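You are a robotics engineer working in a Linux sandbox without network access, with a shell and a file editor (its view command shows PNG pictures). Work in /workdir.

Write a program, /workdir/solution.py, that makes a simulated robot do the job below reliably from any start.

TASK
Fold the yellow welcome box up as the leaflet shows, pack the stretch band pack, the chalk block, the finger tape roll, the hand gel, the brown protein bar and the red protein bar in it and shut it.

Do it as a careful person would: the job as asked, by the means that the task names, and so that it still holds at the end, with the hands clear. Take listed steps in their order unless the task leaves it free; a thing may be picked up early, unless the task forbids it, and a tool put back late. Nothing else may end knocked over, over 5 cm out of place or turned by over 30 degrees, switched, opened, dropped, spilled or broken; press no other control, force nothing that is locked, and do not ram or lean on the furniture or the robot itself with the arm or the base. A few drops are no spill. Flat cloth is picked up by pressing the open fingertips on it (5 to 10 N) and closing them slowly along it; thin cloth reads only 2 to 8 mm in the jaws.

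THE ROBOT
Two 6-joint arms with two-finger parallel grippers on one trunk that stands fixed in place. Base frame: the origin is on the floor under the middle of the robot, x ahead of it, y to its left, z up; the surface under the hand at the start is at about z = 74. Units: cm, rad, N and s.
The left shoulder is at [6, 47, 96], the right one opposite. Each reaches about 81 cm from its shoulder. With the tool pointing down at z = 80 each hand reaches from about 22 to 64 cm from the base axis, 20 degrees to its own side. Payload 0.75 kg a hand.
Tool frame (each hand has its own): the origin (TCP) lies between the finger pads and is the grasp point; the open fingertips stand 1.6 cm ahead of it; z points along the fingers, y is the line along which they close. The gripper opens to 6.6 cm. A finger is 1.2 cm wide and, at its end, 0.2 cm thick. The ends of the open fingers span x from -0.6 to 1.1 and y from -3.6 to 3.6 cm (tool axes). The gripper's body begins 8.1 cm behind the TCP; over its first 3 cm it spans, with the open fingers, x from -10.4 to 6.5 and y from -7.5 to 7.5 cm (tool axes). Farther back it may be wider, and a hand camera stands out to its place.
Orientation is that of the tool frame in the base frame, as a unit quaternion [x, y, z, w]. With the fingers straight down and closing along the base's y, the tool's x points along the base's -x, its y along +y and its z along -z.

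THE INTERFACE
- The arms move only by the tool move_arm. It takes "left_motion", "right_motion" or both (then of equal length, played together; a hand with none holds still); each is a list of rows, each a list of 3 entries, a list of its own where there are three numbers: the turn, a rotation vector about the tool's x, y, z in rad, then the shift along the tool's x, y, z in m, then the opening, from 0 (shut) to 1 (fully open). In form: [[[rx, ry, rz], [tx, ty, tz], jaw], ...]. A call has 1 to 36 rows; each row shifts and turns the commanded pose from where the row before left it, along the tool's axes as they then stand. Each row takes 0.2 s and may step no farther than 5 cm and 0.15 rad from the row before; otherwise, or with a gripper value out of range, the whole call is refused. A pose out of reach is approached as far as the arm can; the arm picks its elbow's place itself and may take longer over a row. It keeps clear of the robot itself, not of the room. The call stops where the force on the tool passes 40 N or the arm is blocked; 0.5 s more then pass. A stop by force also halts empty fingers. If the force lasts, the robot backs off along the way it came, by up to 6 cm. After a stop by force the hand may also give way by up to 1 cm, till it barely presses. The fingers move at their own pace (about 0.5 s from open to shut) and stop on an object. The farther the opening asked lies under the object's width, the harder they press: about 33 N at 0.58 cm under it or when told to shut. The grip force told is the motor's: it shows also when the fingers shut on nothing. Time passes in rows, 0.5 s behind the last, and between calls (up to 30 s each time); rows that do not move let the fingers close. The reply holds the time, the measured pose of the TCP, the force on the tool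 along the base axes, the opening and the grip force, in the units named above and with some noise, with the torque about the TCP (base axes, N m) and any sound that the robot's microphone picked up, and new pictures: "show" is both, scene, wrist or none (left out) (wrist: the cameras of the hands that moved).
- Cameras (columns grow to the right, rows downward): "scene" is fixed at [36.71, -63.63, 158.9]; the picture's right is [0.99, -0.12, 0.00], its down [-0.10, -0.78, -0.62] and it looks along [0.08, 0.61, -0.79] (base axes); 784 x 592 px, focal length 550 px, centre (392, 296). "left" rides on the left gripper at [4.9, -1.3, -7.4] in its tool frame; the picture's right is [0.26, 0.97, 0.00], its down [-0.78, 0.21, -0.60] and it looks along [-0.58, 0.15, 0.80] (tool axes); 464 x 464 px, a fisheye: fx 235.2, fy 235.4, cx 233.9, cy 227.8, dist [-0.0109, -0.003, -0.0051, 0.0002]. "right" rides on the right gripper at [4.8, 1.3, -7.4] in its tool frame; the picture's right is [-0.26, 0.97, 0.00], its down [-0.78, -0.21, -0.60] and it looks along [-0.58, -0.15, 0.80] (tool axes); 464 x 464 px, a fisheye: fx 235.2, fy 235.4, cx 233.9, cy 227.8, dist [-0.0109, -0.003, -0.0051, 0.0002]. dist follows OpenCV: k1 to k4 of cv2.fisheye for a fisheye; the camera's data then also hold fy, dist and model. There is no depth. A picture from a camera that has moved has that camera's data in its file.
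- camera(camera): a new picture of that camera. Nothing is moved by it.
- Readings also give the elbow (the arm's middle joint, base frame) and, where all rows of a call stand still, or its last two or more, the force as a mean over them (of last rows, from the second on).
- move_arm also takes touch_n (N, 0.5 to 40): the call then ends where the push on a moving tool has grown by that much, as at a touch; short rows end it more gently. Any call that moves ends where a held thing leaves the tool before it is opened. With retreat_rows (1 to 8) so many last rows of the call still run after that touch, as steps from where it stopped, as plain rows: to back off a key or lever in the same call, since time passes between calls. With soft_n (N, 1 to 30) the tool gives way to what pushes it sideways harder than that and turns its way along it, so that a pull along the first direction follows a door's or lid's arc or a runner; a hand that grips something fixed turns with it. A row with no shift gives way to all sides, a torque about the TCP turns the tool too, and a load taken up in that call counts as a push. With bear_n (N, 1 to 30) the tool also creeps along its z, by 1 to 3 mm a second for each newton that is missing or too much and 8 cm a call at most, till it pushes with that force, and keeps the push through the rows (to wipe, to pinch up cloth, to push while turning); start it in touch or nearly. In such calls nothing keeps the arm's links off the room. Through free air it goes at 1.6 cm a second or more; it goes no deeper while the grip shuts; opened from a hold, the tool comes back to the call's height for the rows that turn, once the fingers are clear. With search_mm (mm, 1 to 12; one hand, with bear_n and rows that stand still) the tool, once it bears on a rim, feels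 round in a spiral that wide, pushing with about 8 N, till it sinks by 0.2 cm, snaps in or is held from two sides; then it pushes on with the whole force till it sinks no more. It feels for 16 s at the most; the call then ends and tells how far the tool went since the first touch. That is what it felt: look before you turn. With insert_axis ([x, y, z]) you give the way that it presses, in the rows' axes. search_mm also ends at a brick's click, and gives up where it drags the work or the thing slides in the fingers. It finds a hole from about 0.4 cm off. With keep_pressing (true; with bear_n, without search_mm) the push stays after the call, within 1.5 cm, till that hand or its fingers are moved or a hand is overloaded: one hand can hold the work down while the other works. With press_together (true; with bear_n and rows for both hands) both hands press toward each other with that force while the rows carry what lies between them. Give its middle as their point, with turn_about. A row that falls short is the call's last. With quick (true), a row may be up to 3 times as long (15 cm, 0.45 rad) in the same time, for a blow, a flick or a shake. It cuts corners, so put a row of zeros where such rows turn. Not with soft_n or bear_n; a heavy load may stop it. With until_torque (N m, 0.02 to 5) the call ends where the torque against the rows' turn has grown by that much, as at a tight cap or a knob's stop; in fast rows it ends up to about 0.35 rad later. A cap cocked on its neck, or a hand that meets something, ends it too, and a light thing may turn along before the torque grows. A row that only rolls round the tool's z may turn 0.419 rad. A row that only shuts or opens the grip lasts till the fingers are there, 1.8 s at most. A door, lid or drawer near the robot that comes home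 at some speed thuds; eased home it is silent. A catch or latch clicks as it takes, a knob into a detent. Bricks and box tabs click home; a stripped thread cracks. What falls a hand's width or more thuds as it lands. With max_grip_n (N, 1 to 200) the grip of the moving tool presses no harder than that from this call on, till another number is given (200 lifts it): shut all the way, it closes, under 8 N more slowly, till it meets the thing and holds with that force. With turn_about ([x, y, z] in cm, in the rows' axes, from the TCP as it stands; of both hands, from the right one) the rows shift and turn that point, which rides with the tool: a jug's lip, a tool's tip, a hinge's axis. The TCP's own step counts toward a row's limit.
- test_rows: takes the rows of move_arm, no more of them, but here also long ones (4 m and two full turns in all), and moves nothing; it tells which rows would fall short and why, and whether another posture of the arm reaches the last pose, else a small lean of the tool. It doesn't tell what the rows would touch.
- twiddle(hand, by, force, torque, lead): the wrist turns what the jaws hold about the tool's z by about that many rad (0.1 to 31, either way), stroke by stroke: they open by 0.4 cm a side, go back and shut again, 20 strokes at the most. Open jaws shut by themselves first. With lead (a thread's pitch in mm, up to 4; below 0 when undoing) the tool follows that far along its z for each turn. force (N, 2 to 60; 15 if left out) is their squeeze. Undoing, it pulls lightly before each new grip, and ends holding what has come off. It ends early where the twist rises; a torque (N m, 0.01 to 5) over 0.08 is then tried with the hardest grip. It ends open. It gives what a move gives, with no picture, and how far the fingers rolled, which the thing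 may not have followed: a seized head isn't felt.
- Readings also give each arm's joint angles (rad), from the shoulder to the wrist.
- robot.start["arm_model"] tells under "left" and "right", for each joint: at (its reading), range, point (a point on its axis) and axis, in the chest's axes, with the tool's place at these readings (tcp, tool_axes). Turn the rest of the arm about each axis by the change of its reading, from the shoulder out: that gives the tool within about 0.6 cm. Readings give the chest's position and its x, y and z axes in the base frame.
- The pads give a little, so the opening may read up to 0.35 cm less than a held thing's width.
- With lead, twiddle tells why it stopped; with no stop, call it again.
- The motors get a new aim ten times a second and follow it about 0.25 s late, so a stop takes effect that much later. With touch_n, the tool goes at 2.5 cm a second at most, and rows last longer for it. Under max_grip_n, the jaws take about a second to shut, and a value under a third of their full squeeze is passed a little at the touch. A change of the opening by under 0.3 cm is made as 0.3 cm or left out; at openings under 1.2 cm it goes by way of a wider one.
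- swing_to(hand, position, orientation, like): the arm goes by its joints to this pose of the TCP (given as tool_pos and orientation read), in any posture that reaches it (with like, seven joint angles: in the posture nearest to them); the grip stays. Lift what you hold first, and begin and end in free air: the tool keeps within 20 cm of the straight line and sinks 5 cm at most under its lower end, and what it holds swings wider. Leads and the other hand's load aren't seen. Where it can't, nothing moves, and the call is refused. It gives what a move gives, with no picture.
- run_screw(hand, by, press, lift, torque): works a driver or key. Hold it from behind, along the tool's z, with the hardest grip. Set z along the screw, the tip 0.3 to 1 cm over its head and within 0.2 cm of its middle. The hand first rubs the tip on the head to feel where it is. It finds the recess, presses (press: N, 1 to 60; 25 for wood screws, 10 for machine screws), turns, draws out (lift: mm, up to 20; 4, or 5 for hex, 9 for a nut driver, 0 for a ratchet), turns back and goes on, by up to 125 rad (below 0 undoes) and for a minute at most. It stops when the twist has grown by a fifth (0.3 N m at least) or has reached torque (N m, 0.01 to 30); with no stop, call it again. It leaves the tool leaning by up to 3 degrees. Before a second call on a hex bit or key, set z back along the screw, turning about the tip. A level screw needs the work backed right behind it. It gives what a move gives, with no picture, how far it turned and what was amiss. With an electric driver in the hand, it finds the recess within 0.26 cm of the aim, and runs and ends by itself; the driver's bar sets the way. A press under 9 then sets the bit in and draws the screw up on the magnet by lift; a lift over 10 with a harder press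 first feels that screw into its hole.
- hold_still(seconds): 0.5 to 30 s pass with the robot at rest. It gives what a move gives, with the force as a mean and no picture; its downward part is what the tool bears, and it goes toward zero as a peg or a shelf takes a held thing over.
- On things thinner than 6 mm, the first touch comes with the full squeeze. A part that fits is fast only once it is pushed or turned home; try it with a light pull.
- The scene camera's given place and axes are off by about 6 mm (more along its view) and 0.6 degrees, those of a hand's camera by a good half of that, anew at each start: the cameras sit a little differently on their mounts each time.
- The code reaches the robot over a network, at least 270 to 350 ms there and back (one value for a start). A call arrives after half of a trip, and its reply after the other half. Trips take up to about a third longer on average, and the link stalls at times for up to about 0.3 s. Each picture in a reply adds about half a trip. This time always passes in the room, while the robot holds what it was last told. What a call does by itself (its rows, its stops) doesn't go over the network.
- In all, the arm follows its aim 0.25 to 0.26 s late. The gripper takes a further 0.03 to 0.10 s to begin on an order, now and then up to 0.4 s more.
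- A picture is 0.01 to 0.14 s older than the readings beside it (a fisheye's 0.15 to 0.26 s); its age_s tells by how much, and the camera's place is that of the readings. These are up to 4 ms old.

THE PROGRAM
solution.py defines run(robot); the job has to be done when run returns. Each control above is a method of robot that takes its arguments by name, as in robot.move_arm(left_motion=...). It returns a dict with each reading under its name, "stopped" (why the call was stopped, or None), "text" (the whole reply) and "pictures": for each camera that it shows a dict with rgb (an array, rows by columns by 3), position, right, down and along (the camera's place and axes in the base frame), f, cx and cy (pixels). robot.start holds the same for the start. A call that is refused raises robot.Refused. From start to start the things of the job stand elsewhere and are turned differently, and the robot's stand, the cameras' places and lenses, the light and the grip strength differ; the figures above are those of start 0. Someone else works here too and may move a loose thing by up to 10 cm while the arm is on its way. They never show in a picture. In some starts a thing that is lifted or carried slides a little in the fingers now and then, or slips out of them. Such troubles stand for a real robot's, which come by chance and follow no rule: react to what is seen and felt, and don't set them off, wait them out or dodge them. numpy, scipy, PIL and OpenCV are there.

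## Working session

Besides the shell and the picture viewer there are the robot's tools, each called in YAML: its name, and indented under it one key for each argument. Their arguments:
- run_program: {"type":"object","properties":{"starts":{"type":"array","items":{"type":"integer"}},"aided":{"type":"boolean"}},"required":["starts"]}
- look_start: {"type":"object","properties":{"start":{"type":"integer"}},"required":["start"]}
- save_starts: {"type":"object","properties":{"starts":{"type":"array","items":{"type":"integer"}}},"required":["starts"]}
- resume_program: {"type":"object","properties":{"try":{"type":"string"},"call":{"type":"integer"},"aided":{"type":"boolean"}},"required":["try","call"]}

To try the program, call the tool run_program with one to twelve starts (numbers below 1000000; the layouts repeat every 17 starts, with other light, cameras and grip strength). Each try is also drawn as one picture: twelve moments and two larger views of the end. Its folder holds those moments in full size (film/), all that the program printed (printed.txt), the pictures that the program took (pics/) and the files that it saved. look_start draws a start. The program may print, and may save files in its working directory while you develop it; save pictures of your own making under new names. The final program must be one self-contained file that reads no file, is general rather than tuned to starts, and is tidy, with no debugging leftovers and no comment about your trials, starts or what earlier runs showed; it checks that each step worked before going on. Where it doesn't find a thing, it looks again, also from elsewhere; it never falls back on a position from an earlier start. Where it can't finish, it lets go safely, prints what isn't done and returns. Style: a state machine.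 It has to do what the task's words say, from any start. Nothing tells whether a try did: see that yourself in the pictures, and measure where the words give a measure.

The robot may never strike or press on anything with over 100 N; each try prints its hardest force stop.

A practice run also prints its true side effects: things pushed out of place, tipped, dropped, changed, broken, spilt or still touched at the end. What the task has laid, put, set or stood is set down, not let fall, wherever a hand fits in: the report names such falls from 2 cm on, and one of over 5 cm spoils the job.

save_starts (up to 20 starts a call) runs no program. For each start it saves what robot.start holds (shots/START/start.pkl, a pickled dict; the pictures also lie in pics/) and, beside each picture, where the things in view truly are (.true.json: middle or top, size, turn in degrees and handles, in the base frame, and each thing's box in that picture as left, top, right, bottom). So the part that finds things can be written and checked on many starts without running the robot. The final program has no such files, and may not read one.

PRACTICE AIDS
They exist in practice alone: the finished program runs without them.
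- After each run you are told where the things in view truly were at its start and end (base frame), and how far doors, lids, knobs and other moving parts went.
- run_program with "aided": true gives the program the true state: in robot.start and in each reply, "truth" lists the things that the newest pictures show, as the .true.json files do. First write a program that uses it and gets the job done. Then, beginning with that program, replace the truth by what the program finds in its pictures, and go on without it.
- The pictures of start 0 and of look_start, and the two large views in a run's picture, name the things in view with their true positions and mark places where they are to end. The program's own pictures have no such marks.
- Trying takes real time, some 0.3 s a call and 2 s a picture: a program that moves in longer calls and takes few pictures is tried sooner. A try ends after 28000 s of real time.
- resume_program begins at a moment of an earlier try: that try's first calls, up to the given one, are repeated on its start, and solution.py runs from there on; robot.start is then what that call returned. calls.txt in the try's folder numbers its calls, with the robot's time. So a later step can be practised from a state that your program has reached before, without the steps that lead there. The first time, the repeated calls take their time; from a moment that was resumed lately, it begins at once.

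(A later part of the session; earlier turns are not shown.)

```bash
cd /workdir && cat dev/hands.py | tail -n +301; cat dev/job.py
```

```text
        flat = self.box.folds[name] < 20
        if flat:
            self.note_folds(dict.fromkeys(ROLLED if name == 'front' else [name], 0.0))
        hinge = Hinge(self.box, name)
        first_hinge, first_peak = (Hinge(self.box, 'rim'), 46) if name == 'front' else (Hinge(self.box, name), 36)

        def poses(*option, count):
            return self.sweep_poses(arm, name, peak, *option, count)

        def all_poses(*option, count):
            first, *rest = poses(*option, count=count)
            return [first] + [self.edge_pose(arm, first_hinge, *option, first_peak)] * flat + rest

        def dislike(along, tilt, lean, flip):
            return alongs.index(along) / 10 + abs(tilt - slant) / 20 + lean / 100 - flip / 10

        def unease(point, along, *_):
            edge, lift = hinge.point(along, hinge.width, 0), hinge.torque(90, 0) / hinge.width
            centre = ((point * hold - edge * lift) / (hold - lift) - self.box.p) @ self.box.R
            tipping = (PANELS[panel].normals @ centre[:2] - PANELS[panel].offsets).max()
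            return abs((point - edge) @ hinge.axis) / 12 + max(0, tipping + 0.7)
        option = self.set_to_work(arm, product(alongs, (slant, 15), range(0, 46, 5), (1, -1)), all_poses, carried_by(name),
                                  dislike, panel, unease, hold)
        felt = np.zeros(3)
        if flat:
            first_hinge = Hinge(self.box, 'rim' if name == 'front' else name)
            felt = self.start_flap(arm, first_hinge, option, first_peak)
            self.note_folds({name: np.degrees(0.9 / hinge.width)} | ({'inner': 18} if name == 'front' else {}))
        way = [pose._replace(p=pose.p + felt) for pose in poses(*option, count=15)]
        self.go(arm, way[0], step=1.5)
        self.go(arm, *way[1:], step=0.8)
        if press:
            self.go(arm, Pose(load=arm.load * (1 + press / np.linalg.norm(arm.load[:3]))))
        if dwell:
            self.rig.wait(dwell)
        self.note_folds({name: max(self.box.folds[name], rest_after(peak))})
        self.go(arm, *[raised(pose, 0.3) for pose in poses(*option, count=5)[:0:-1]], step=1.5)
        self.lift(arm)

    def ear_poses(self, name, angles, z, flip):
        """Poses in which the jaws hold an ear by its top edge as it goes round its upright hinge."""
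        hinge = Hinge(self.box.folded({PANELS[name].parent: 88}), name)
        return [with_tip_at(tool_axes(z, y=hinge.radial(angle + 90) * flip), 0.0, 0, hinge.point(0, 3.6, angle) + UP * 1.1)
                for angle in angles]

    def turn_ear(self, arm, name, peak):
        rest = self.box.folds[name]
        away = Hinge(self.box, name).middle - arm.kin.shoulder

        def poses(lean, flip, count):
            way = self.ear_poses(name, np.linspace(rest, peak, count), leaning(away, lean), flip)
            return [way[0]._replace(jaw=4.5)] + way
        lean, flip = self.set_to_work(arm, product(range(0, 16, 5), (-1, 1)), poses, carried_by(PANELS[name].parent),
                                      lambda lean, flip: lean / 12, 'base',
                                      lambda point, *_: np.linalg.norm(point - self.box.p) / 20, 28)
        way = poses(lean, flip, count=13)
        self.go(arm, way[0], step=2)
        self.grip_card(arm, way[1], name)
        self.go(arm, *way[2:], step=1.0)
        self.rig.wait(10)
        self.note_folds({name: rest_after(peak)})
        back = self.ear_poses(name, np.linspace(peak, rest_after(peak), 6), leaning(away, lean), flip)
        self.go(arm, *back, back[-1]._replace(jaw=3.0), rest=2, step=1.5, max_grip_n=200)
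        self.lift(arm)

    def grip_card(self, arm, pose, name):
        self.go(arm, pose, rest=3, max_grip_n=20)
        if not 0.1 < arm.opening < 0.8:
            raise Setback(f'the jaws miss the {name}')

    def roll_poses(self, arm, along, lean, count, last=243):
        """Poses in which the inner finger stands the front wall up and rolls the inner wall over, the outer one behind the wall."""
        front = Hinge(self.box, 'front')
        rest = self.box.folds['front']
        poses = []
        for total in np.linspace(rest - 8, last, count):
            box = self.box.folded({'front': min(total, 91), 'rim': np.clip(total - 91, 0, 90), 'inner': max(total - 181, 0)})
            hinge, angle = Hinge(box, 'inner'), box.folds['inner']
            R, outer = front.tool(arm, -np.interp(total, (45, 110), (30, 0)), lean)
            point, push = hinge.point(along, 3.7, angle, CARD / 2), hinge.radial(angle + 90)
            tip = tip_against(R, -outer, point, push, hinge.radial(angle), 1.6 * (total < 130))
            span = (front.middle - tip) @ front.out + np.interp(total, (170, 215), (1.3, 0.25))
            force = (-front.out * np.interp(total, (rest, 91, 110, 150, 190), (0, 3, 4, 2, 0))
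                     - UP * np.interp(total, (91, 120, 180, 205), (0, 6, 8, 10)))
            poses.append(with_tip_at(R, np.clip(span, 0, FULL_OPENING), -outer, tip, force))
        return poses

    def roll_front(self, arm):
        option = self.set_to_work(arm, product((0, -2, 2), range(0, 31, 5)),
                                  lambda *option, count: self.roll_poses(arm, *option, count + 3, 190), carried_by('front'),
                                  lambda along, lean: abs(along) / 10 + lean / 100, 'base',
                                  lambda point, *_: abs((point - self.box.p) @ self.box.R[:, 0]) / 8, 31)
        way = self.roll_poses(arm, *option, 25)
        self.go(arm, way[0])
        self.go(arm, *way[1:19], step=0.9)
        self.lift(self.other(arm))
        self.go(arm, *way[19:], step=0.9)
        self.squeeze_front(arm)

    def squeeze_front(self, arm):
        """With the jaws astride the front wall: bring the inner wall upright, then ease the grip so that its tabs sink."""
        hinge = Hinge(self.box, 'front')
        arm.rebase()
        tip = arm.p + arm.R[:, 2] * 1.6
        p = arm.p + hinge.out * ((hinge.middle - tip) @ hinge.out - 0.33) + UP * (TABLE + 1.4 - tip[2])
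        self.go(arm, Pose(p=p, jaw=0.0), rest=4, step=0.3)
        arm.rebase()
        self.rig.go(arm, Pose(load=np.r_[-UP * 20, 0, 0, 0]), rest=5)
        held = arm.opening > 0.55
        self.rig.go(arm, Pose(load=np.r_[-UP * 16, 0, 0, 0]), rest=6, max_grip_n=9)
        self.rig.go(arm, Pose(), Pose(jaw=FULL_OPENING), rest=1, max_grip_n=200)
        self.note_folds(dict.fromkeys(ROLLED + ('near side', 'far side', 'near front ear', 'far front ear'), 90.0) if held else {})
        self.lift(arm)
        if not held:
            raise Setback('the front wall is not rolled over')

    def press_rim(self, arm):
        def poses(lean, force=0.0):
            R = tool_axes(leaning(-self.box.R[:, 1], lean), x=self.box.R[:, 1])
            return [touching(R, self.box(0, 8.05, 5.85), force=-UP * force)]
        option = choose(lambda lean: lean / 10, candidates(arm, product(range(0, 30, 5)), poses, self.box, skip=carried_by('front')))
        self.travel(arm, above(poses(*option)[0], self.box))
        self.confirm(arm)
        self.go(arm, raised(poses(*option)[0], 0.8))
        self.rig.settle(arm)
        self.rig.go(arm, *poses(*option), *poses(*option, force=22.0), step=0.5, rest=1)
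        self.lift(arm)

    def pinch_poses(self, arm, angles, along, lean):
        """Poses in which the jaws hold the tuck flap as the lid and back wall rise by these angles."""
        poses = []
        for angle in angles:
            lid = min(angle * 0.6, 17)
            box = self.box.folded({'back': angle - lid * 0.75, 'lid': lid})
            R, _ = Hinge(box.folded({'back': 0}), 'lid').tool(arm, angle + box.folds['tuck'] - 90, lean)
            poses.append(with_tip_at(R, 0.0, 0, Hinge(box, 'tuck').point(along, 2.6, box.folds['tuck'])))
        return poses

    def lid_poses(self, arm, states):
        """Poses in which the shut fingers push on the lid's outside, for back wall and lid angles and depths from its edge."""
        away = level(level(self.box(0, -10) - arm.kin.shoulder) + self.box.R[:, 1])
        poses = []
        for back, lid, depth in states:
            R = tool_axes(leaning(away, np.interp(back + lid, (40, 120), (35, 46))), x=-away)
            hinge = Hinge(self.box.folded({'back': back}), 'lid')
            point, push = hinge.point(0, hinge.width - depth, lid, CARD / 2), hinge.radial(lid + 90)
            tips = [tip_against(R, finger, point, push, hinge.radial(lid), depth) for finger in (-1, 1)]
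            poses.append(with_tip_at(R, 0.0, 0, min(tips, key=lambda tip: tip @ push), push))
        return poses

    def behind(self, pose, distance):
        return Pose(pose.R, pose.p - self.box.R[:, 1] * distance, pose.jaw)

    def raise_back(self, arm):
        """Lift the lid by its tuck flap till a finger fits under it, then push it on till the back wall stands."""
        def pinch(along, lean, count):
            way = self.pinch_poses(arm, np.linspace(0, 64, count), along, lean)
            return [way[0]._replace(jaw=5.0)] + way
        option = self.set_to_work(arm, product((0, 3), range(0, 31, 10)), pinch, carried_by('back'),
                                  lambda along, lean: along / 10 + lean / 100, 'base',
                                  lambda point, *_: np.linalg.norm(point - self.box(0, 3)) / 8, 16,
                                  self.box.folded({'back': 90, 'lid': 22}))
        if self.box.folds['back'] < 12:
            way = pinch(*option, count=9)
            self.go(arm, way[0]._replace(p=way[0].p - way[0].R[:, 2] * 4), way[0], step=2)
            self.grip_card(arm, way[1], 'tuck flap')
            self.go(arm, *way[2:], step=1.5)
            self.go(arm, *way[8:3:-1], way[4]._replace(jaw=5.0), rest=2, max_grip_n=200)
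            self.note_folds({'back': 18, 'lid': 0})
            self.lift(arm)
        way = self.lid_poses(arm, [(10, 0, 1), (20, 2, 1.5), (30, 5, 2.5), (45, 8, 3.5), (60, 10, 6), (75, 12, 8), (88, 13, 8), (90, 17, 8)])
        self.travel(arm, self.behind(way[0], 6))
        self.go(arm, *way, step=1.5)
        self.rig.wait(3)
        self.note_folds({'back': 45, 'lid': 0})
        self.go(arm, *way[:1:-1], self.behind(way[2], 7), step=2.5)

    def brace_pose(self, end, height):
        """The pose in which the open fingertips touch the front (1) or back (-1) wall from outside."""
        outward = self.box.R[:, 1] * end
        R = tool_axes(leaning(-outward, 47), x=outward)
        return Pose(R, self.box(0, end * 8.8, height) - R @ np.array([-0.1, 0, 1.6]), FULL_OPENING)

    def corner_pose(self, lid, tuck, push=0.0, hover=0.0):
        """The pose in which one fingertip lies on the lid and the other on the tuck flap, astride their crease."""
        hinge = Hinge(self.box.folded({'back': 90, 'lid': lid}), 'tuck')
        upper, lower = hinge.point(0, -2.6, 0, CARD / 2 + hover), hinge.point(0, 2.6, tuck, CARD / 2)
        R = tool_axes(np.cross(unit(upper - lower), hinge.axis), x=-self.box.R[:, 0])
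        force = hinge.radial(tuck + 90) * push + hinge.up * (hover < 0.5)
        return Pose(R, (upper + lower) / 2 - R @ lowest_corner(R), np.linalg.norm(upper - lower), np.r_[force, 0, 0, 0])

    def tuck_lid_in(self, front, rear):
        """One hand brings the lid over; the other takes it by its corner and leads the tuck flap in behind the front wall."""
        self.travel(front, self.behind(raised(self.brace_pose(1, 3.2), 6), -2))
        self.confirm(front)
        brace = self.brace_pose(1, 3.2)
        self.go(front, self.behind(brace, -1), self.behind(brace, -0.1), step=1.5)
        low = min(self.box.folds['back'] - 10, 28)
        way = self.lid_poses(rear, [(low, 0, 2.5), (45, 8, 3.5), (60, 18, 5), (75, 28, 6), (86, 38, 7), (90, 48, 7), (90, 55, 8), (90, 61, 8)])
        self.travel(rear, self.behind(way[0], 6))
        self.note_folds({'back': 90, 'lid': 61})
        self.go(rear, *way, step=1.5)
        tuck = self.box.folds['tuck']
        corner = self.corner_pose(62, tuck, hover=0.8)
        self.go(front, self.behind(raised(brace, 3), -5), self.behind(raised(corner, 3), -9), self.behind(raised(corner, 3), -2))
        self.go(front, corner, self.corner_pose(65, tuck + 4, 0.5, 0.3), step=1)
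        brace = self.brace_pose(-1, 1.5)
        self.go(rear, self.behind(raised(way[-1], 2), 6), self.behind(raised(brace, 5), 5), self.behind(brace, 2))
        self.go(rear, brace, step=0.7)
        states = [(66, 90, 2.5), (67, 112, 5), (73, 112, 5), (79, 112, 5), (81, 85, 0)]
        way = [self.corner_pose(*state) for state in states]
        self.go(front, *way, self.behind(raised(way[-1], 1), -2), self.behind(raised(way[-1], 5), -3), step=0.6)
        self.note_folds({'back': 88, 'lid': 83, 'tuck': 90})
        self.go(rear, self.behind(brace, 3), self.behind(raised(brace, 9), 7))

    def press_lid(self, arm):
        """Press the lid down with one finger till the other one rests on the front wall."""
        def pose(force=0.0):
            return touching(tool_axes(-UP, x=-self.box.R[:, 0]), self.box(0, 6.7, 5.8), 3.0, force=-UP * force)
        self.travel(arm, above(pose(), self.box))
        self.go(arm, raised(pose(), 2.6))
        self.go(arm, pose(), pose(8), step=0.6, rest=2)
        self.note_folds({'back': 88, 'lid': 92})
        self.lift(arm)


SIDES_PLACE, FRONT_PLACE, PACKING_PLACE = (42.5, -5, -18), (40.3, -4.8, 11), (41, 3.5, 0)
FAR_WING_PLACE, NEAR_WING_PLACE = (42, 7, -3), (43.5, 7.6, 3.5)
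EAR_ORDER = ('far back ear', 'near back ear', 'far front ear', 'near front ear')
TRIES, SETBACKS = 5, 25


class Job:
    """The state machine: each state does one step, checks it, and gives the state that follows."""

    def __init__(self, robot):
        self.robot = robot
        self.hands = Packer(robot)
        self.left, self.right = self.hands.left, self.hands.right
        self.state = self.find_blank
        self.peaks = {'far side': 143, 'near side': 143, 'front': 100, 'tuck': 112, 'far wing': 155, 'near wing': 156}
        self.calibrated = self.locked = False
        self.unsure = None

    @property
    def folds(self):
        return self.hands.box.folds

    def run(self):
        in_a_row = in_all = 0
        while self.state:
            try:
                if in_a_row:
                    self.recover()
                self.state, in_a_row = self.state(), 0
            except (Setback, self.robot.Refused) as trouble:
                in_a_row, in_all = in_a_row + 1, in_all + 1
                print(f'{self.state.__name__}: {trouble}')
                if in_a_row >= TRIES or in_all == SETBACKS:
                    self.state = None if self.state == self.give_up else self.give_up
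                    in_a_row = TRIES - 2

    def let_go(self):
        hands = self.hands
        if hands.set_down:
            hands.rig.go(self.left, Pose(jaw=0.0), rest=3)
            hands.put_down(self.left)
        for arm in sorted(hands.rig.arms, key=lambda arm: arm is hands.holder):
            if arm.jaw < 1 and arm.opening > 0.1:
                hands.rig.go(arm, Pose(jaw=3.0), rest=2, max_grip_n=200)
            hands.lift(arm)

    def recover(self):
        """Get both hands clear and look afresh."""
        self.let_go()
        self.hands.overviews.clear()
        self.hands.placed = None
        if self.calibrated and self.state != self.give_up:
            self.hands.survey(*(self.unsure or (self.left, 0, 2)))

    def find_blank(self):
        hands = self.hands
        view = View(self.robot.camera(camera='scene')['pictures']['scene'])
        found = search_box([view], flat_box(40, -8, 0), 27, 180)
        box, agreement, _ = fit_outline(view, found, (2, 2, 0.3, 0.01, 0.01, 0.15), (12, 9, 7, 5, 4, 4))
        if agreement < 0.45:
            hands.park(self.left)
            hands.park(self.right)
            raise Setback('the blank is not to be seen')
        hands.box = flat_box(*box.p[:2], box.yaw)
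        return self.calibrate

    def calibrate(self):
        try:
            self.hands.calibrate()
        except Setback:
            self.find_blank()
            raise
        self.calibrated = True
        return self.crease_sides

    def crease(self, arm, name, alongs, panel, wanted, seen_from, **how):
        """Fold a flap and see that it stays folded far enough; if not, the next try takes it farther."""
        self.unsure = (arm, *seen_from, [name])
        self.hands.fold_flap(arm, name, alongs, panel, self.peaks[name], **how)
        self.hands.survey(*self.unsure)
        if self.folds[name] < wanted:
            self.peaks[name] += min((wanted + 3 - self.folds[name]) * 1.3, 8) * (self.folds[name] > wanted - 25)
            raise Setback(f'the {name} springs back too far')
        self.unsure = None

    def crease_sides(self):
        for name, arm, u in (('far side', self.right, 4), ('near side', self.left, -4)):
            if self.folds[name] < 79:
                self.hands.place(SIDES_PLACE)
                self.crease(arm, name, [3, 5, 0], 'base', 79, (u, 0), press=6, dwell=10)
                return self.crease_sides
        return self.turn_ears

    def turn_ears(self):
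        for name in EAR_ORDER:
            if self.folds[name] < 80:
                arm = self.right if 'back' in name else self.left
                self.hands.place(FRONT_PLACE)
                self.unsure = (arm, 0, 0, [name])
                self.hands.turn_ear(arm, name, 150)
                self.hands.locate(self.hands.view(arm), [name])
                if self.folds[name] < 80:
                    raise Setback(f'the {name} is not turned in')
                self.unsure = None
                return self.turn_ears
        return self.raise_front

    def raise_front(self):
        self.hands.place(FRONT_PLACE)
        self.crease(self.left, 'front', [0, 2, -2], 'base', 25, (0, 8), slant=20)
        return self.roll_front

    def roll_front(self):
        if self.folds['front'] < 25:
            return self.raise_front
        self.unsure = (self.left, 0, 8, ['front'])
        self.hands.roll_front(self.left)
        return self.lock_front

    def lock_front(self):
        """Press the tabs home; if they do not click, draw the inner wall over its slots again first."""
        hands = self.hands
        for again in (False, True):
            if hands.rig.clicks < 2:
                if again:
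                    hands.straddle_front(self.left, 1.4, hands.box)
                    hands.squeeze_front(self.left)
                hands.press_rim(self.left)
        hands.survey(*self.unsure)
        if self.folds['front'] < 84 or hands.rig.clicks < 2:
            raise Setback('the front wall is not locked')
        hands.note_folds({'front': 90})
        self.locked, self.unsure = True, None
        return self.crease_lid_flaps

    def crease_lid_flaps(self):
        for name, alongs, wanted, seen_from, hold, dwell in (('tuck', [3, 5, 1], 55, (0, -26), 32, 3),
                                                             ('far wing', [-1.8, 0], 88, (3, -22), 28, 10),
                                                             ('near wing', [1.8, 0], 88, (-3, -22), 28, 10)):
            if self.folds[name] < wanted:
                self.hands.place(NEAR_WING_PLACE if name == 'near wing' else FAR_WING_PLACE)
                self.crease(self.right, name, alongs, 'lid', wanted, seen_from, hold=hold, dwell=dwell)
                return self.crease_lid_flaps
        return self.raise_back

    def raise_back(self):
        hands = self.hands
        if self.folds['back'] < 12:
            hands.place(PACKING_PLACE)
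        self.unsure = (self.left, 0, 0, ['back'])
        hands.raise_back(self.right)
        hands.park(self.right)
        hands.survey(*self.unsure)
        if self.folds['back'] < 25:
            raise Setback('the back wall does not stay up')
        self.unsure = None
        return self.pack

    def pack(self):
        hands = self.hands
        for thing in THINGS:
            if thing not in hands.packed:
                lying, views = hands.seek(self.left, thing)
                if hands.make_room(self.left, thing, lying, PACKING_PLACE):
                    lying, views = hands.seek(self.left, thing)
                hands.carry(self.left, thing, lying, views)
                if not hands.is_packed(self.left, thing):
                    raise Setback(f'the {thing.name} does not lie at its place in the box')
                hands.packed.append(thing)
                return self.pack
        return self.shut_lid

    def shut_lid(self):
        hands = self.hands
        self.unsure = (self.left, 0, 3, ['back', 'lid', 'back', 'lid'])
        if self.folds['lid'] < 5:
            hands.survey(self.left, 0, 2, ['back'])
        if self.folds['back'] + self.folds['lid'] < 160:
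            hands.place(PACKING_PLACE)
            hands.tuck_lid_in(self.left, self.right)
        hands.press_lid(self.left)
        hands.rig.wait(5)
        hands.survey(*self.unsure)
        if self.folds['back'] + self.folds['lid'] < 175:
            raise Setback('the lid does not stay shut')
        return self.finish

    def finish(self):
        self.hands.park(self.left)
        self.hands.park(self.right)
        print('The box is folded, packed and shut.')

    def give_up(self):
        missing = [thing.name for thing in THINGS if thing not in self.hands.packed]
        print('Not done:', '; '.join(['the box is not folded up'] * (not self.locked)
                                     + [f'the {name} is not packed' for name in missing] + ['the lid is not shut']))
        self.hands.park(self.left)
        self.hands.park(self.right)


def run(robot):
    Job(robot).run()
```

```bash
cd /workdir && cat dev/dbg.py; cat dev/packer.py; cat dev/things.py
```

```text
import pickle, copy, traceback, time
np.set_printoptions(precision=2, suppress=True, linewidth=200)
LOG=[]; TRUTH={}; MARKS={}; BASE=[0]; DBG={}; OUT=[]; COUNT=[0]
_print=print
def log(*a,end='\n'): OUT.append(' '.join(str(np.round(x,2) if isinstance(x,float) else x) for x in a)+end)
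def print(*a): log('!!',N(),*a); _print(N(),*a)
def short(n): return n.replace('yellow welcome box','').strip().replace('right ','near ').replace('left ','far ').replace('wall top','rim').replace(' wall','').replace('lid flap','tuck').replace('lid ','')
def N(): return '#%d'%(BASE[0]+COUNT[0])
class Counted:
    def __init__(s,r): s.r=r; s.start=r.start; s.Refused=r.Refused
    def __getattr__(s,k):
        f=getattr(s.r,k)
        def call(**kw):
            if SHOW[0] and k=='move_arm': kw['show']='both'
            COUNT[0]+=1; reply=f(**kw)
            if 'truth' in reply: TRUTH.update({short(t['name']):t for t in reply['truth']})
            return reply
        return call
SHOW=[False]; JOB=[None]
_take=Rig.take
def _t(self,reply):
    r=_take(self,reply); h=JOB[0].hands
    LOG.append(dict(reply,n=BASE[0]+COUNT[0],box=(h.box.R,h.box.p,dict(h.box.folds)),aim={a.name:a.aim for a in self.arms},cal={a.name:(a.offset,a.camera_shift,a.camera_turn,a.table_tint) for a in self.arms}))
    if reply['stopped']: print('STOP',reply['stopped'][:130])
    for l in reply['text'].split('\n'):
        if 'heard' in l: log(N(),l[-110:])
        if 'out of reach' in l: print(l[-110:])
    return r
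Rig.take=_t
_move=Rig.move
def _m(self,ways,**o):
    r=_move(self,ways,**o)
    who=[f.name for f in traceback.extract_stack() if f.name not in('_m','go','move','<module>')][-1]
    if who not in('travel','picture','lift','settle'):
        log(N(),who,*['%s d %s F %s op %.2f'%(a.name[0],a.p-a.aim[1],np.round(a.force),a.opening) for a in ways],tru() if SHOW[0] else '')
    return r
Rig.move=_m
def tru():
    t={short(t['name']):t for t in JOB[0].hands.rig.reply.get('truth',[])}; b=t.get('')
    return 'T %s %s'%(b and '%.1f %.1f %.0f/%d'%(*b['centre'][:2],(b['yaw']+360)%360-180,b['tilt']),' '.join('%s=%.0f'%(''.join(w[0] for w in k.split()) if ' ' in k else k,v['now']) for k,v in sorted(t.items()) if 'now' in v and abs(v['now'])>0.7))
_fit=fit_outline
def fit_outline(*a,**k):
    r=_fit(*a,**k); DBG.setdefault('q',[]).append(round(r[1],2)); return r
_locate=Hands.locate
def _l(s,view,folds=()):
    DBG['q']=[]
    try: return _locate(s,view,folds)
    finally: b=s.box; log(N(),'  V',b.p[:2],'%.1f'%b.yaw,'q',*DBG['q'],{k:round(b.folds[k]) for k in folds},tru())
Hands.locate=_l
_lsq=least_squares
def least_squares(*a,**k):
    r=_lsq(*a,**k); DBG['cal']=r.cost; return r
_cal=Hands.calibrate
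def _c(s):
    DBG['q']=[]
    try: _cal(s)
    finally: log(N(),'cal',DBG.get('cal'),*DBG['q'],s.box.p,s.box.yaw,tru())
Hands.calibrate=_c
_choose=choose
def choose(dislike,*groups):
    t0=time.process_time(); v=_choose(dislike,*groups); k=0; sp=[]
    for g in groups:
        n=len(g[0].option); sp+=[c.spare for c in g if list(c.option)==v[k:k+n]][:1]; k+=n
    who=traceback.extract_stack()[-2].name
    if who not in('view_down',): log(N(),'  choose',who,v,np.array(sp),'%.1fs'%(time.process_time()-t0))
    return v
_lies=Packer.lies_at
def _li(s,view,thing,near=None,misfit=1.2):
    r=_lies(s,view,thing,near,misfit); t=TRUTH.get(thing.name)
    log(N(),'  I',thing.name[:6],r and (r.p,round(r.heading),round(float(r.misfit),1)),'T',t and (t['centre'],t['yaw'],t.get('tilt'))); return r
Packer.lies_at=_li
def mark(job,name):
    h=job.hands; k=name; i=1
    while k in MARKS: i+=1; k='%s%d'%(name,i)
    MARKS[k]=copy.deepcopy(dict(call=BASE[0]+COUNT[0],truth=TRUTH,box=(h.box.R,h.box.p,dict(h.box.folds)),holder=h.holder and h.holder.name,clicks=h.rig.clicks,
        ease=h.ease,placed=h.placed,packed=[t.name for t in h.packed],state=name,job={k:v for k,v in job.__dict__.items() if k not in('robot','hands','left','right','state','unsure')},
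        arms=[({k:v for k,v in a.__dict__.items() if k!='kin'},a.kin.__dict__) for a in h.rig.arms]))
    log('== MARK',k,N(),'t=%.0f'%h.rig.reply.get('time_s',0))
def restore(robot,m):
    job=object.__new__(Job); h=job.hands=object.__new__(Packer); g=h.rig=object.__new__(Rig); job.robot=g.robot=robot; g.reply=robot.start; arms=[]
    for d,k in m['arms']:
        a=object.__new__(Arm); a.__dict__.update(d); a.kin=object.__new__(Kinematics); a.kin.__dict__.update(k); arms.append(a)
    g.arms=tuple(arms); g.left,g.right=h.left,h.right=job.left,job.right=arms; h.box=Box(*m['box']); TRUTH.update(m['truth']); BASE[0]=m['call']
    h.holder=m['holder'] and getattr(h,m['holder']); g.clicks=m['clicks']; h.ease=m['ease']; h.placed=m.get('placed'); h.packed=[t for t in THINGS if t.name in m['packed']]; h.overviews={}; h.set_down=None
    job.__dict__.update(m['job']); job.unsure=(h.left,0,8,['front']) if m['state']=='lock_front' else None; job.peaks.setdefault('front',100); job.state=getattr(job,{'crease_rim':'raise_front'}.get(m['state'],m['state'])); JOB[0]=job
    return job
def resume(robot,run,name): return restore(robot,pickle.load(open('/workdir/runs/%s/marks.pkl'%run,'rb'))[name])
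def _wrap(name):
    f=getattr(Job,name)
    def g(self):
        if self.state.__name__==name:
            if name==STOP_AT: return None
            mark(self,name); SHOW[0]=name in SHOW_IN
        return f(self)
    g.__name__=name; setattr(Job,name,g)
for _n in [n for n,f in Job.__dict__.items() if callable(f) and n not in('__init__','run','let_go','recover','crease') and f.__code__.co_argcount==1]: _wrap(_n)
RESUME=None; STOP_AT=None; SHOW_IN=(); SCRIPT=None
def run(robot):
    robot=Counted(robot)
    try:
        if RESUME: job=resume(robot,*RESUME)
        else:
            TRUTH.update({short(t['name']):t for t in robot.start.get('truth',[])}); job=JOB[0]=Job(robot)
        SCRIPT(job) if SCRIPT else job.run()
    finally:
        pickle.dump([robot.start]+LOG,open('log.pkl','wb')); pickle.dump(MARKS,open('marks.pkl','wb')); open('dbg.txt','w').write(''.join(OUT))


class Packer(Folder):
    """Finding the things, and carrying them into the box."""

    def __init__(self, robot):
        super().__init__(robot)
        self.overviews = {}
        self.packed = []
        self.set_down = None

    def lies_at(self, view, thing, near=None, misfit=1.2):
        """Where the view shows the thing, on the table, on the box's floor or on what is packed; None if it does not."""
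        found = []
        for floor in (TABLE, TABLE + CARD, TABLE + CARD + 2.25):
            found += [lying for lying in find_thing(view, self.left.table_tint, thing, floor)
                      if lying.misfit < misfit and self.support(lying, thing) == floor
                      and (near is None or np.linalg.norm((lying.p - near.p)[:2]) < 2.0)]
        return min(found, key=lambda lying: lying.misfit, default=None)

    def support(self, lying, thing):
        """The height of what bears a thing at this place."""
        u, v, _ = (lying.p - self.box.p) @ self.box.R
        if abs(u) > 10.6 or abs(v) > 8.6:
            return TABLE
        slots = [(other.slot, other.size) for other in self.packed if other.slot[2] == 0]
        on_top = thing.slot[2] > 0 or any(abs(u - slot[0]) < size[0] / 2 and abs(v - slot[1]) < size[1] / 2 for slot, size in slots)
        return TABLE + CARD + 2.25 if on_top else TABLE + CARD

    def seek(self, arm, thing):
        """Look for a thing in front of the box, then around and in it; a second picture from over it must agree."""
        for spot in ((-6, 25), (9, 25), (0, 2), (-10, 12), (15, 12), (0, 33), (19, 24), (16, 0), (-14, 0)):
            if spot not in self.overviews:
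                self.overviews[spot] = self.view_down(arm, self.box(*spot), 17)
            rough = self.lies_at(self.overviews[spot], thing, misfit=2.0)
            if rough:
                view = self.view_down(arm, rough.p * [1, 1, 0] + UP * TABLE + level(rough.p - arm.kin.shoulder) * -4, 15)
                lying = self.lies_at(view, thing, rough)
                if lying:
                    return lying, [view, *self.overviews.values()]
        raise Setback(f'the {thing.name} is not to be seen')

    def room_beside(self, box, lying, thing):
        """How wide the gap is between a box and a thing outside it, and the way from the thing to the box."""
        middle = (lying.p - box.p) @ box.R
        way = box.R @ np.r_[middle[:2].clip([-10.8, -8.8], [10.8, 8.8]) - middle[:2], 0]
        half = np.abs(unit(way) @ spin(UP, lying.heading))[:2] @ thing.size[:2] / 2
        return np.linalg.norm(way) - half, unit(way)

    def make_room(self, arm, thing, lying, place):
        """Slide the box away from a thing that lies too close to it, or back if it is far from its place."""
        astray = np.linalg.norm(self.box.p[:2] - place[:2]) > 6.5 or abs(self.box.yaw - place[2]) > 12
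        goal = flat_box(*place, self.box.folds) if astray else self.box
        gap, way = self.room_beside(goal, lying, thing)
        if lying.p[2] == TABLE and gap < 4.2:
            goal = flat_box(*(goal.p + way * (5.2 - gap))[:2], goal.yaw, goal.folds)
        if goal is self.box:
            return False
        self.haul(arm, goal)
        self.overviews.clear()
        return True

    def carry(self, arm, thing, lying, views):
        width = thing.size[1]
        room = room_around(views, arm.table_tint, lying, thing)

        def poses(turn, flip, lean):
            return [grasp_pose(lying, turn, lean, min(width + 1.5, FULL_OPENING)),
                    grasp_pose(slot_in(self.box, thing), flip, lean, width + 0.6)]

        def dislike(turn, flip, lean):
            pick = poses(turn, flip, lean)[0]
            roll = 1 + level(pick.R[:, 0]) @ level(pick.p - arm.kin.shoulder)
            return abs(lean - 10) / 40 + roll / 3 + flip / 360 - min(room(balls(arm, [pick])[0, :FINGER_BALL_COUNT]), 0.5) / 2
        options = product(range(0, 360, thing.symmetry), (0, 180), range(-20, 31, 5))
        turn, flip, lean = choose(dislike, candidates(arm, options, poses, self.box, far=max(FAR_LIMIT, lying.p[0] + 4)))
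        self.travel(arm, above(poses(turn, flip, lean)[0], self.box))
        seen = self.lies_at(self.view(arm), thing, lying)
        if seen is None:
            raise Setback(f'the {thing.name} has moved')
        twist = (seen.heading - lying.heading + thing.symmetry / 2) % thing.symmetry - thing.symmetry / 2
        lying = Lying(seen.p, lying.heading + twist * (thing.symmetry >= 90))
        pick = poses(turn, flip, lean)[0]
        self.lower(arm, pick)
        self.go(arm, Pose(jaw=0.0), rest=3, max_grip_n=thing.squeeze)
        self.set_down = pick
        if abs(arm.opening - width) > 0.6:
            raise Setback(f'the jaws miss the {thing.name}')
        self.travel(arm, above(poses(turn, flip, lean)[1], self.box)._replace(jaw=0.0))
        view = self.view(arm)
        if abs(arm.opening - width) > 0.8:
            raise Setback(f'the {thing.name} has slipped out of the jaws')
        self.locate(view)
        put = poses(turn, flip, lean)[1]
        self.set_down = put._replace(p=put.p - self.slide(arm, view, thing, pick, lying))
        self.put_down(arm)

    def slide(self, arm, view, thing, pick, lying):
        """How far a held thing has slid along the jaws."""
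        held = arm.p + arm.R @ ((lying.p - pick.p) @ pick.R)
        along = level(arm.R[:, 0])
        for seen in find_thing(view, arm.table_tint, thing, held[2])[:1]:
            if seen.misfit < 0.8 and 0.8 < np.linalg.norm(seen.p - held) < 3:
                return along * ((seen.p - held) @ along)
        return np.zeros(3)

    def lower(self, arm, pose):
        self.go(arm, above(pose, self.box), above(pose, self.box, 0.4))
        self.rig.settle(arm)
        self.go(arm, pose, step=0.9)

    def put_down(self, arm):
        """Set what the jaws hold down at the place meant for it, and let go."""
        pose = self.set_down._replace(jaw=0.0)
        if arm.opening > 1 and np.linalg.norm(arm.p - pose.p) > 1:
            if np.linalg.norm((arm.p - pose.p)[:2]) > 4 or arm.lost:
                self.travel(arm, above(pose, self.box))
            self.lower(arm, pose)
        self.set_down = None
        self.rig.go(arm, Pose(jaw=min(arm.opening + 0.7, FULL_OPENING)), rest=1)
        self.rig.go(arm, above(Pose(*arm.aim), self.box), Pose(jaw=FULL_OPENING), step=2, max_grip_n=200)

    def is_packed(self, arm, thing):
        slot = slot_in(self.box, thing)
        for view_of in (self.view, lambda arm: self.view_down(arm, slot.p * [1, 1, 0] + UP * TABLE, 13)):
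            for seen in find_thing(view_of(arm), arm.table_tint, thing, slot.p[2]):
                u, v, _ = (seen.p - slot.p) @ self.box.R
                if seen.misfit < 1.5 and abs(u) < 1.3 + 1.2 * (thing.slot[2] > 0) and abs(v) < 1.3:
                    return True
        return False


Thing = namedtuple('Thing', 'name size squeeze symmetry slot looks')
Lying = namedtuple('Lying', 'p heading misfit', defaults=(0.0,))
THINGS = [
    Thing('stretch band pack', (8.2, 4.6, 2.1), 9, 180, (-3.0, -3.4, 0.0, 0),
          lambda red, blue, light: (red < -0.3) & (blue < -0.03) & (blue > 0.75 * red)),
    Thing('chalk block', (5.2, 5.2, 2.3), 9, 90, (5.0, -2.9, 0.0, 0),
          lambda red, blue, light: (np.abs(red + 0.1) < 0.12) & (np.abs(blue - 0.22) < 0.125) & (light > -0.75)),
    Thing('finger tape roll', (4.9, 4.9, 2.4), 7, 15, (-4.6, 2.9, 0.0, -90),
          lambda red, blue, light: (red < -0.15) & (blue > 0.3 - 0.2 * red)),
    Thing('hand gel', (5.7, 3.3, 2.0), 7, 180, (3.7, 2.9, 0.0, 0),
          lambda red, blue, light: (red < -0.28) & (blue > 0.0) & (blue < 0.15 - 0.2 * red)),
    Thing('brown protein bar', (9.8, 3.1, 1.8), 4, 180, (0.5, -3.1, 2.25, 0),
          lambda red, blue, light: (red > 0.11) & (red < 0.55) & (np.abs(blue + 0.08) < 0.25) & (light < -0.45)),
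    Thing('red protein bar', (9.8, 3.1, 1.8), 4, 180, (-0.3, 2.6, 2.3, 0),
          lambda red, blue, light: (red > 0.4) & (blue > 0.1))]


def find_thing(view, table, thing, floor=TABLE):
    """Patches of the thing's colour as places where it may lie, the one that best fits its size first."""
    mask = (thing.looks(*np.moveaxis(view.tint - table, -1, 0)) & (view.light > 18)).astype(np.uint8)
    mask = cv2.morphologyEx(mask, cv2.MORPH_OPEN, np.ones((3, 3), np.uint8))
    mask = cv2.morphologyEx(mask, cv2.MORPH_CLOSE, np.ones((5, 5), np.uint8))
    found = []
    for contour in cv2.findContours(mask, cv2.RETR_EXTERNAL, cv2.CHAIN_APPROX_NONE)[0]:
        rays = view.rays(contour[:, 0].astype(float))
        if cv2.contourArea(contour) < 60 or rays[:, 2].max() > -0.35:
            continue
        shadows = [cv2.convexHull((view.eye + rays * (z - view.eye[2]) / rays[:, 2:])[:, :2].astype(np.float32))
                   for z in (floor, floor + thing.size[2])]
        area, footprint = cv2.intersectConvexConvex(*shadows)
        if area < 3:
            continue
        centre, sides, heading = cv2.minAreaRect(footprint)
        full = np.prod(sides) * (np.pi / 4 if thing.symmetry < 90 else 1)
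        misfit = abs(max(sides) - thing.size[0]) / 2 + abs(min(sides) - thing.size[1]) + 3 * abs(area / full - 1)
        found.append(Lying(np.array([*centre, floor]), heading + 90 * (sides[1] > sides[0]), misfit))
    return sorted(found, key=lambda lying: lying.misfit)


def room_around(views, table, lying, thing):
    """A function that tells how much bare table the views show around upright balls, the thing itself aside."""
    reach = np.array(thing.size) * [0.5, 0.5, 1] + [0.5, 0.5, 0]
    corners = (np.array(list(product((-1, 1), (-1, 1), (0, 1)))) * reach) @ spin(UP, lying.heading).T + lying.p
    maps = []
    for view in views:
        tint = view.tint - table
        bare = ((np.abs(tint[..., :2]).max(-1) < 0.13) & (tint[..., 2] > -0.8)).astype(np.uint8)
        bare = cv2.morphologyEx(bare, cv2.MORPH_CLOSE, np.ones((5, 5), np.uint8))
        cv2.fillConvexPoly(bare, cv2.convexHull(view.project(corners).astype(np.int32)), 1)
        maps.append(cv2.distanceTransform(bare, cv2.DIST_L2, 3) - cv2.distanceTransform(1 - bare, cv2.DIST_L2, 3))

    def room(body):
        feet = np.c_[body[:, :2], np.full(len(body), TABLE)]
        gaps = [np.where(view.shows(view.project(feet)), view.sample(distance, view.project(feet)[None])[0], -30)
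                * np.linalg.norm(feet - view.eye, axis=1) / view.focal[0] for view, distance in zip(views, maps)]
        return (np.max(gaps, 0) - body[:, 3]).min()
    return room


def slot_in(box, thing):
    u, v, z, heading = thing.slot
    return Lying(box(u, v, CARD + z), box.yaw + heading)


def grasp_pose(lying, turn, lean, jaw):
    """The jaws across a thing, their tips just over what it lies on, leant along it."""
    ahead = spin(UP, lying.heading + turn) @ U
    R = tool_axes(leaning(ahead, lean), x=-ahead)
    return Pose(R, lying.p + UP * 0.65 - R @ (FINGER_TIP.mean(0) * [1, 0, 1]), jaw)
```

```bash
cd /workdir && cat dev/sight.py; ls runs | tail -12
```

```text
class View:
    """A picture with its camera."""

    def __init__(self, picture):
        self.rgb = np.asarray(picture['rgb'])
        self.eye = np.array(picture['position'], float)
        self.R = Rotation.from_matrix(np.stack([picture[k] for k in ('right', 'down', 'along')], 1)).as_matrix()
        self.focal = np.array([picture['f'], picture.get('fy', picture['f'])])
        self.centre = np.array([picture['cx'], picture['cy']])
        self.lens = picture['dist'] if picture.get('model') == 'fisheye' else None
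        self.smooth = cv2.GaussianBlur(self.rgb.astype(np.float32), (0, 0), 0.8)
        self.light = self.smooth[..., :2].mean(-1)

    @cached_property
    def tint(self):
        """How red, blue and light each pixel is, as logarithms."""
        r, g, b = np.moveaxis(np.log(self.smooth + 4), -1, 0)
        return np.stack([r - g, b - g, g], -1)

    @cached_property
    def card(self):
        """+1 where a pixel shows card, -1 where it shows something else, 0 where it is too dark to tell."""
        r, g, b = np.moveaxis(self.smooth, -1, 0) + 1
        yellow = np.clip((0.52 - b / self.light.clip(1)) / 0.1, -1, 1)
        yellow = np.minimum(yellow, np.clip((0.19 - np.abs(g / r - 0.8)) / 0.05, -1, 1))
        return (yellow * np.clip((self.light - 45) / 25, 0, 1)).astype(np.float32)

    def bend(self, angle):
        return angle * (1 + sum(k * angle ** (2 * n + 2) for n, k in enumerate(self.lens)))

    def project(self, points):
        d = (points - self.eye) @ self.R
        r = np.maximum(np.linalg.norm(d[..., :2], axis=-1), 1e-9)
        if self.lens is None:
            scale = 1 / np.maximum(d[..., 2], 1e-3)
        else:
            scale = self.bend(np.minimum(np.arctan2(r, d[..., 2]), 1.5)) / r
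        return self.centre + self.focal * d[..., :2] * scale[..., None]

    def rays(self, pixels):
        xy = (pixels - self.centre) / self.focal
        r = np.maximum(np.linalg.norm(xy, axis=-1), 1e-9)
        angle = np.arctan(r) if self.lens is None else np.minimum(r, 1.4)
        for _ in range(0 if self.lens is None else 5):
            angle = np.minimum(angle + r - self.bend(angle), 1.5)
        return np.concatenate([xy * (np.sin(angle) / r)[..., None], np.cos(angle)[..., None]], -1) @ self.R.T

    def shows(self, pixels, margin=4):
        inside = ((pixels > margin) & (pixels < np.array(self.light.shape[::-1]) - margin)).all(-1)
        return inside if self.lens is None else inside & (np.linalg.norm(pixels - self.centre, axis=-1) < 245 - margin)

    @staticmethod
    def sample(image, pixels):
        pixels = pixels.astype(np.float32)
        return cv2.remap(image, pixels[..., 0], pixels[..., 1], cv2.INTER_LINEAR)


def table_tint(views, box):
    """The bare table's tint around the box."""
    around = np.array([box(u, v) for u in np.arange(-20, 20) for v in np.arange(-30, 25)])[None]
    tints = []
    for view in views:
        pixels = view.project(around)
        bare = view.shows(pixels) & (view.sample(view.card, pixels) < -0.9) & (view.sample(view.light, pixels) > 80)
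        tints.append(view.sample(view.tint, pixels)[bare])
    return np.median(np.vstack(tints), 0)


def outline_in(view, box):
    """The points of the box's outline that a view shows against its surroundings, and the panels they belong to."""
    frames = box.frames
    points, outward = [], []
    for name, (R, t) in frames.items():
        flat, normals, _ = EDGES[name]
        facing = np.sign(((view.eye - t) @ R)[2] - CARD / 2)
        points.append((flat + UP * facing * CARD / 2) @ R.T + t)
        outward.append(normals @ R.T)
    points, outward = np.vstack(points), np.vstack(outward)
    along = np.vstack([np.cross(EDGES[name][1], UP) @ R.T for name, (R, t) in frames.items()])
    pixels = view.project(points)
    tangent = view.project(points + along * 0.05) - pixels
    size = np.linalg.norm(tangent, axis=1).clip(1e-6)
    normal = tangent[:, ::-1] * [1, -1] / size[:, None]
    normal *= np.sign(((view.project(points + outward * 0.05) - pixels) * normal).sum(1))[:, None]
    keep = view.shows(pixels)
    for offset, covered in ((7, False), (3, False), (-5, True)):
        keep &= np.isfinite(box.depth(view.eye, view.rays(pixels + normal * offset))) == covered
    return points[keep], pixels[keep], normal[keep], np.minimum(size[keep] / 0.4, 1.5), EDGE_OWNERS[keep]


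def match_outline(view, pixels, normal, reach):
    """How far along each normal the card ends in the picture, and how clearly."""
    width = max(3, reach // 3)
    steps = np.arange(-reach - width, reach + width + 1)
    line = pixels[:, None] + normal[:, None] * steps[:, None]
    profile = view.sample(view.card, line) * view.shows(line, 0)
    total = np.c_[np.zeros(len(pixels)), np.cumsum(profile, 1)]
    at = np.arange(width, len(steps) - width)
    inside, outside = (total[:, at] - total[:, at - width]) / width, (total[:, at + width + 1] - total[:, at + 1]) / width
    score = (inside - outside) / 2
    best = np.argmax(score - 0.25 * (steps[at] / reach) ** 2, 1).clip(1, len(at) - 2)
    rows = np.arange(len(pixels))
    before, here, after = (score[rows, best + k] for k in (-1, 0, 1))
    fine = np.clip(0.5 * (before - after) / np.minimum(before - 2 * here + after, -1e-3), -0.5, 0.5)
    return steps[at][best] + fine, np.clip((here - 0.55) / 0.25, 0, 1)


LOOSE = (2.0, 2.0, 1.5, 0.06, 0.06, 0.1)
ON_TABLE = (2.0, 2.0, 0.1, 0.004, 0.004, 0.15)


def fit_outline(view, box, spread=ON_TABLE, reaches=(40, 30, 22, 15, 10, 7, 5, 4, 4), slack=MappingProxyType({})):
    """Move the box, and bend its folds within their slack in degrees, till its outline lies on the one in the picture.

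    Also gives the share of the outline that agrees, and the covariance."""
    prior = np.r_[spread, np.radians(list(slack.values()))]
    moved = np.zeros(len(prior))
    for reach in reaches:
        points, pixels, normal, size, owners = outline_in(view, box)
        if len(points) < 10:
            return box, 0.0, np.diag(prior ** 2)
        miss, clear = match_outline(view, pixels, normal, reach)
        slope = np.stack([((view.project(points + e * 0.01) - pixels) * normal).sum(1) for e in np.eye(3)], 1) / 0.01
        bends = [np.cross(points - Hinge(box, name).middle, slope) @ Hinge(box, name).axis * np.isin(owners, carried_by(name))
                 for name in slack]
        J, step = np.column_stack([slope, np.cross(points - box.p, slope), *bends]), np.zeros(len(prior))
        for scale in (reach, reach / 2, reach / 4):
            weight = clear * size / (1 + ((miss - J @ step) / scale) ** 2) ** 2 / (8 * scale ** 2)
            H = J.T @ (J * weight[:, None]) + np.diag(prior ** -2)
            step = np.linalg.solve(H, J.T @ (weight * miss) - moved / prior ** 2)
        moved += step
        box = Box(rot(step[3:6]) @ box.R, box.p + step[:3], box.folds)
        box = box.folded({name: box.folds[name] + bend for name, bend in zip(slack, np.degrees(step[6:]))})
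    seen = np.abs(view.sample(view.card, (pixels - normal * 5)[None]) * view.sample(view.card, (pixels + normal * 5)[None]))[0] > 0.5
    agree = (clear > 0.3) & (np.abs(miss) < 2.5)
    return box, (agree & seen).sum() / max(seen.sum(), 10), np.linalg.inv(H)


def silhouette(view, box, names):
    mask = np.zeros(view.light.shape, np.uint8)
    for name, face in product(names, (-1, 1)):
        R, t = box.frames[name]
        pixels = view.project((EDGES[name][0] + UP * face * CARD * 0.4) @ R.T + t)
        cv2.fillPoly(mask, [np.round(pixels * 8).astype(np.int32)], 1, shift=3)
    return mask


def measure_fold(view, box, name):
    """The fold's angle that best explains the picture; where the picture cannot tell, the one nearest to the model's."""
    moving = carried_by(name)
    open_ground = view.card * (1 - silhouette(view, box, set(PANELS) - set(moving)))
    angles = box.folds[name] + np.arange(-120, 121, 1.5)
    angles = angles[(angles > -1.5) & (angles < 125)]
    scores = [(open_ground * silhouette(view, box.folded({name: angle}), moving)).sum() for angle in angles]
    return max(0.0, angles[np.argmax(scores - 5 * np.abs(angles - box.folds[name]))])


def search_box(views, box, span, turn):
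    """The place on the table, within span cm and turn degrees of the box's, that best explains the card in the views."""
    inside, outside = [], []
    for name, (R, t) in box.frames.items():
        points, normals, crease = (part[::4] for part in EDGES[name])
        if PANELS[name].width > 2:
            inside.append((points - normals * 1.1) @ R.T + t)
            outside.append((points + normals * 1.3)[~crease] @ R.T + t)
    inside, outside = np.vstack(inside), np.vstack(outside)
    steps = np.arange(-span, span + 0.1, 1.5)
    shifts = np.stack(np.meshgrid(steps, steps, [0.0]), -1).reshape(-1, 1, 3)
    best, best_score = box, -np.inf
    for angle in np.arange(-turn, turn + 0.1, 5):
        score = np.zeros(len(shifts))
        for view in views:
            bare = outside[~np.isfinite(box.depth(view.eye, outside - view.eye))]
            for points, sign in ((inside, 1), (bare, -1)):
                pixels = view.project(box.p + (points - box.p) @ spin(UP, angle).T + shifts)
                score += sign * ((view.sample(view.card, pixels) + 0.3) * view.shows(pixels)).mean(1)
        if score.max() > best_score:
            best, best_score = flat_box(*(box.p + shifts[np.argmax(score), 0])[:2], box.yaw + angle, box.folds), score.max()
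    return best


FINGER_END = np.array([[1.16, 1.03, 0.1], [0.95, 0.0, 1.6], [-0.1, 0.0, 1.6], [-0.61, 0.13, 0.1]])


def find_mount(picture, arm):
    """How far the hand camera sits from its given place (tool axes), told by the open fingertips; None if unseen."""
    view = View(picture)
    R, p = arm.told
    view.eye, view.R = (view.eye - p) @ R, R.T @ view.R
    light = cv2.GaussianBlur(view.rgb.max(-1).astype(np.float32), (0, 0), 0.7) + 20
    shifts = np.stack(np.meshgrid(*[np.arange(-28, 28.1, 0.5)] * 2), -1).reshape(-1, 1, 2)
    slopes, found = [], []
    for side in (-1, 1):
        corners = (FINGER_END + [0, arm.opening / 2, 0]) * [1, side, 1]
        points = np.vstack([np.linspace(a, b, 10)[1:-1] for a, b in zip(corners[:-1], corners[1:])])
        pixels = view.project(points)
        along = view.project(points + np.repeat(np.diff(corners, axis=0), 8, 0) * 0.01) - pixels
        normal = along[:, ::-1] * [-side, side] / np.linalg.norm(along, axis=1)[:, None]
        outside, inside = (view.sample(light, pixels + shifts + normal * k) for k in (1.2, -1.2))
        contrast = (outside - inside).mean(1)
        best = np.argmax(contrast)
        if np.percentile(np.log(outside[best] / inside[best]), 20) < 0.3:
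            return None
        found.append(shifts[best, 0])
        slopes.append(np.stack([(view.project(points - e * 0.1) - pixels).mean(0) / 0.1 for e in np.eye(3)], 1))
    return np.linalg.lstsq(np.vstack(slopes), np.concatenate(found), rcond=None)[0]


def flat_box(x, y, yaw, folds=None):
    return Box(spin(UP, yaw), [x, y, TABLE], folds)


def calibrate(arms, sightings, box):
    """Joint offsets and camera turns from fits (arm, joint angles, box, covariance) of the blank lying still."""
    spread = np.r_[np.tile(np.radians([0.9, 0.6, 0.6, 2.5, 2.0, 2.5, 0.35, 0.35, 0.35]), 2), 5, 5, 20]
    weights = [np.linalg.cholesky(np.linalg.inv(C / 4 + np.diag([0.06] * 3 + [0.002] * 3) ** 2)).T
               for _, _, _, C in sightings]

    def misses(x):
        x = x * spread
        true = flat_box(box.p[0] + x[18], box.p[1] + x[19], box.yaw + x[20])
        out = [x / spread]
        for (arm, q, seen, _), weight in zip(sightings, weights):
            own = x[9 * arms.index(arm):][:9]
            (R0, p0), (R1, p1) = arm.kin.forward(q), arm.kin.forward(q + own[:6])
            turn = R0 @ rot(own[6:]).T @ R1.T
            out.append(weight @ np.r_[seen.p - p0 - turn @ (true.p - p1), rotvec(seen.R @ true.R.T @ turn.T)])
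        return np.concatenate(out)

    best = least_squares(misses, np.zeros(21), loss='soft_l1')
    if best.cost > 60:
        raise Setback('the pictures of the blank do not agree')
    x = best.x * spread
    for k, arm in enumerate(arms):
        arm.offset, arm.camera_turn = x[9 * k:9 * k + 6], rot(x[9 * k + 6:9 * k + 9])
    return flat_box(box.p[0] + x[18], box.p[1] + x[19], box.yaw + x[20])
068_start106
069_start106
070_start106
071_start106
072_start120
072_start121
072_start122
072_start123
072_start124
072_start126
072_start127
072_start128
```

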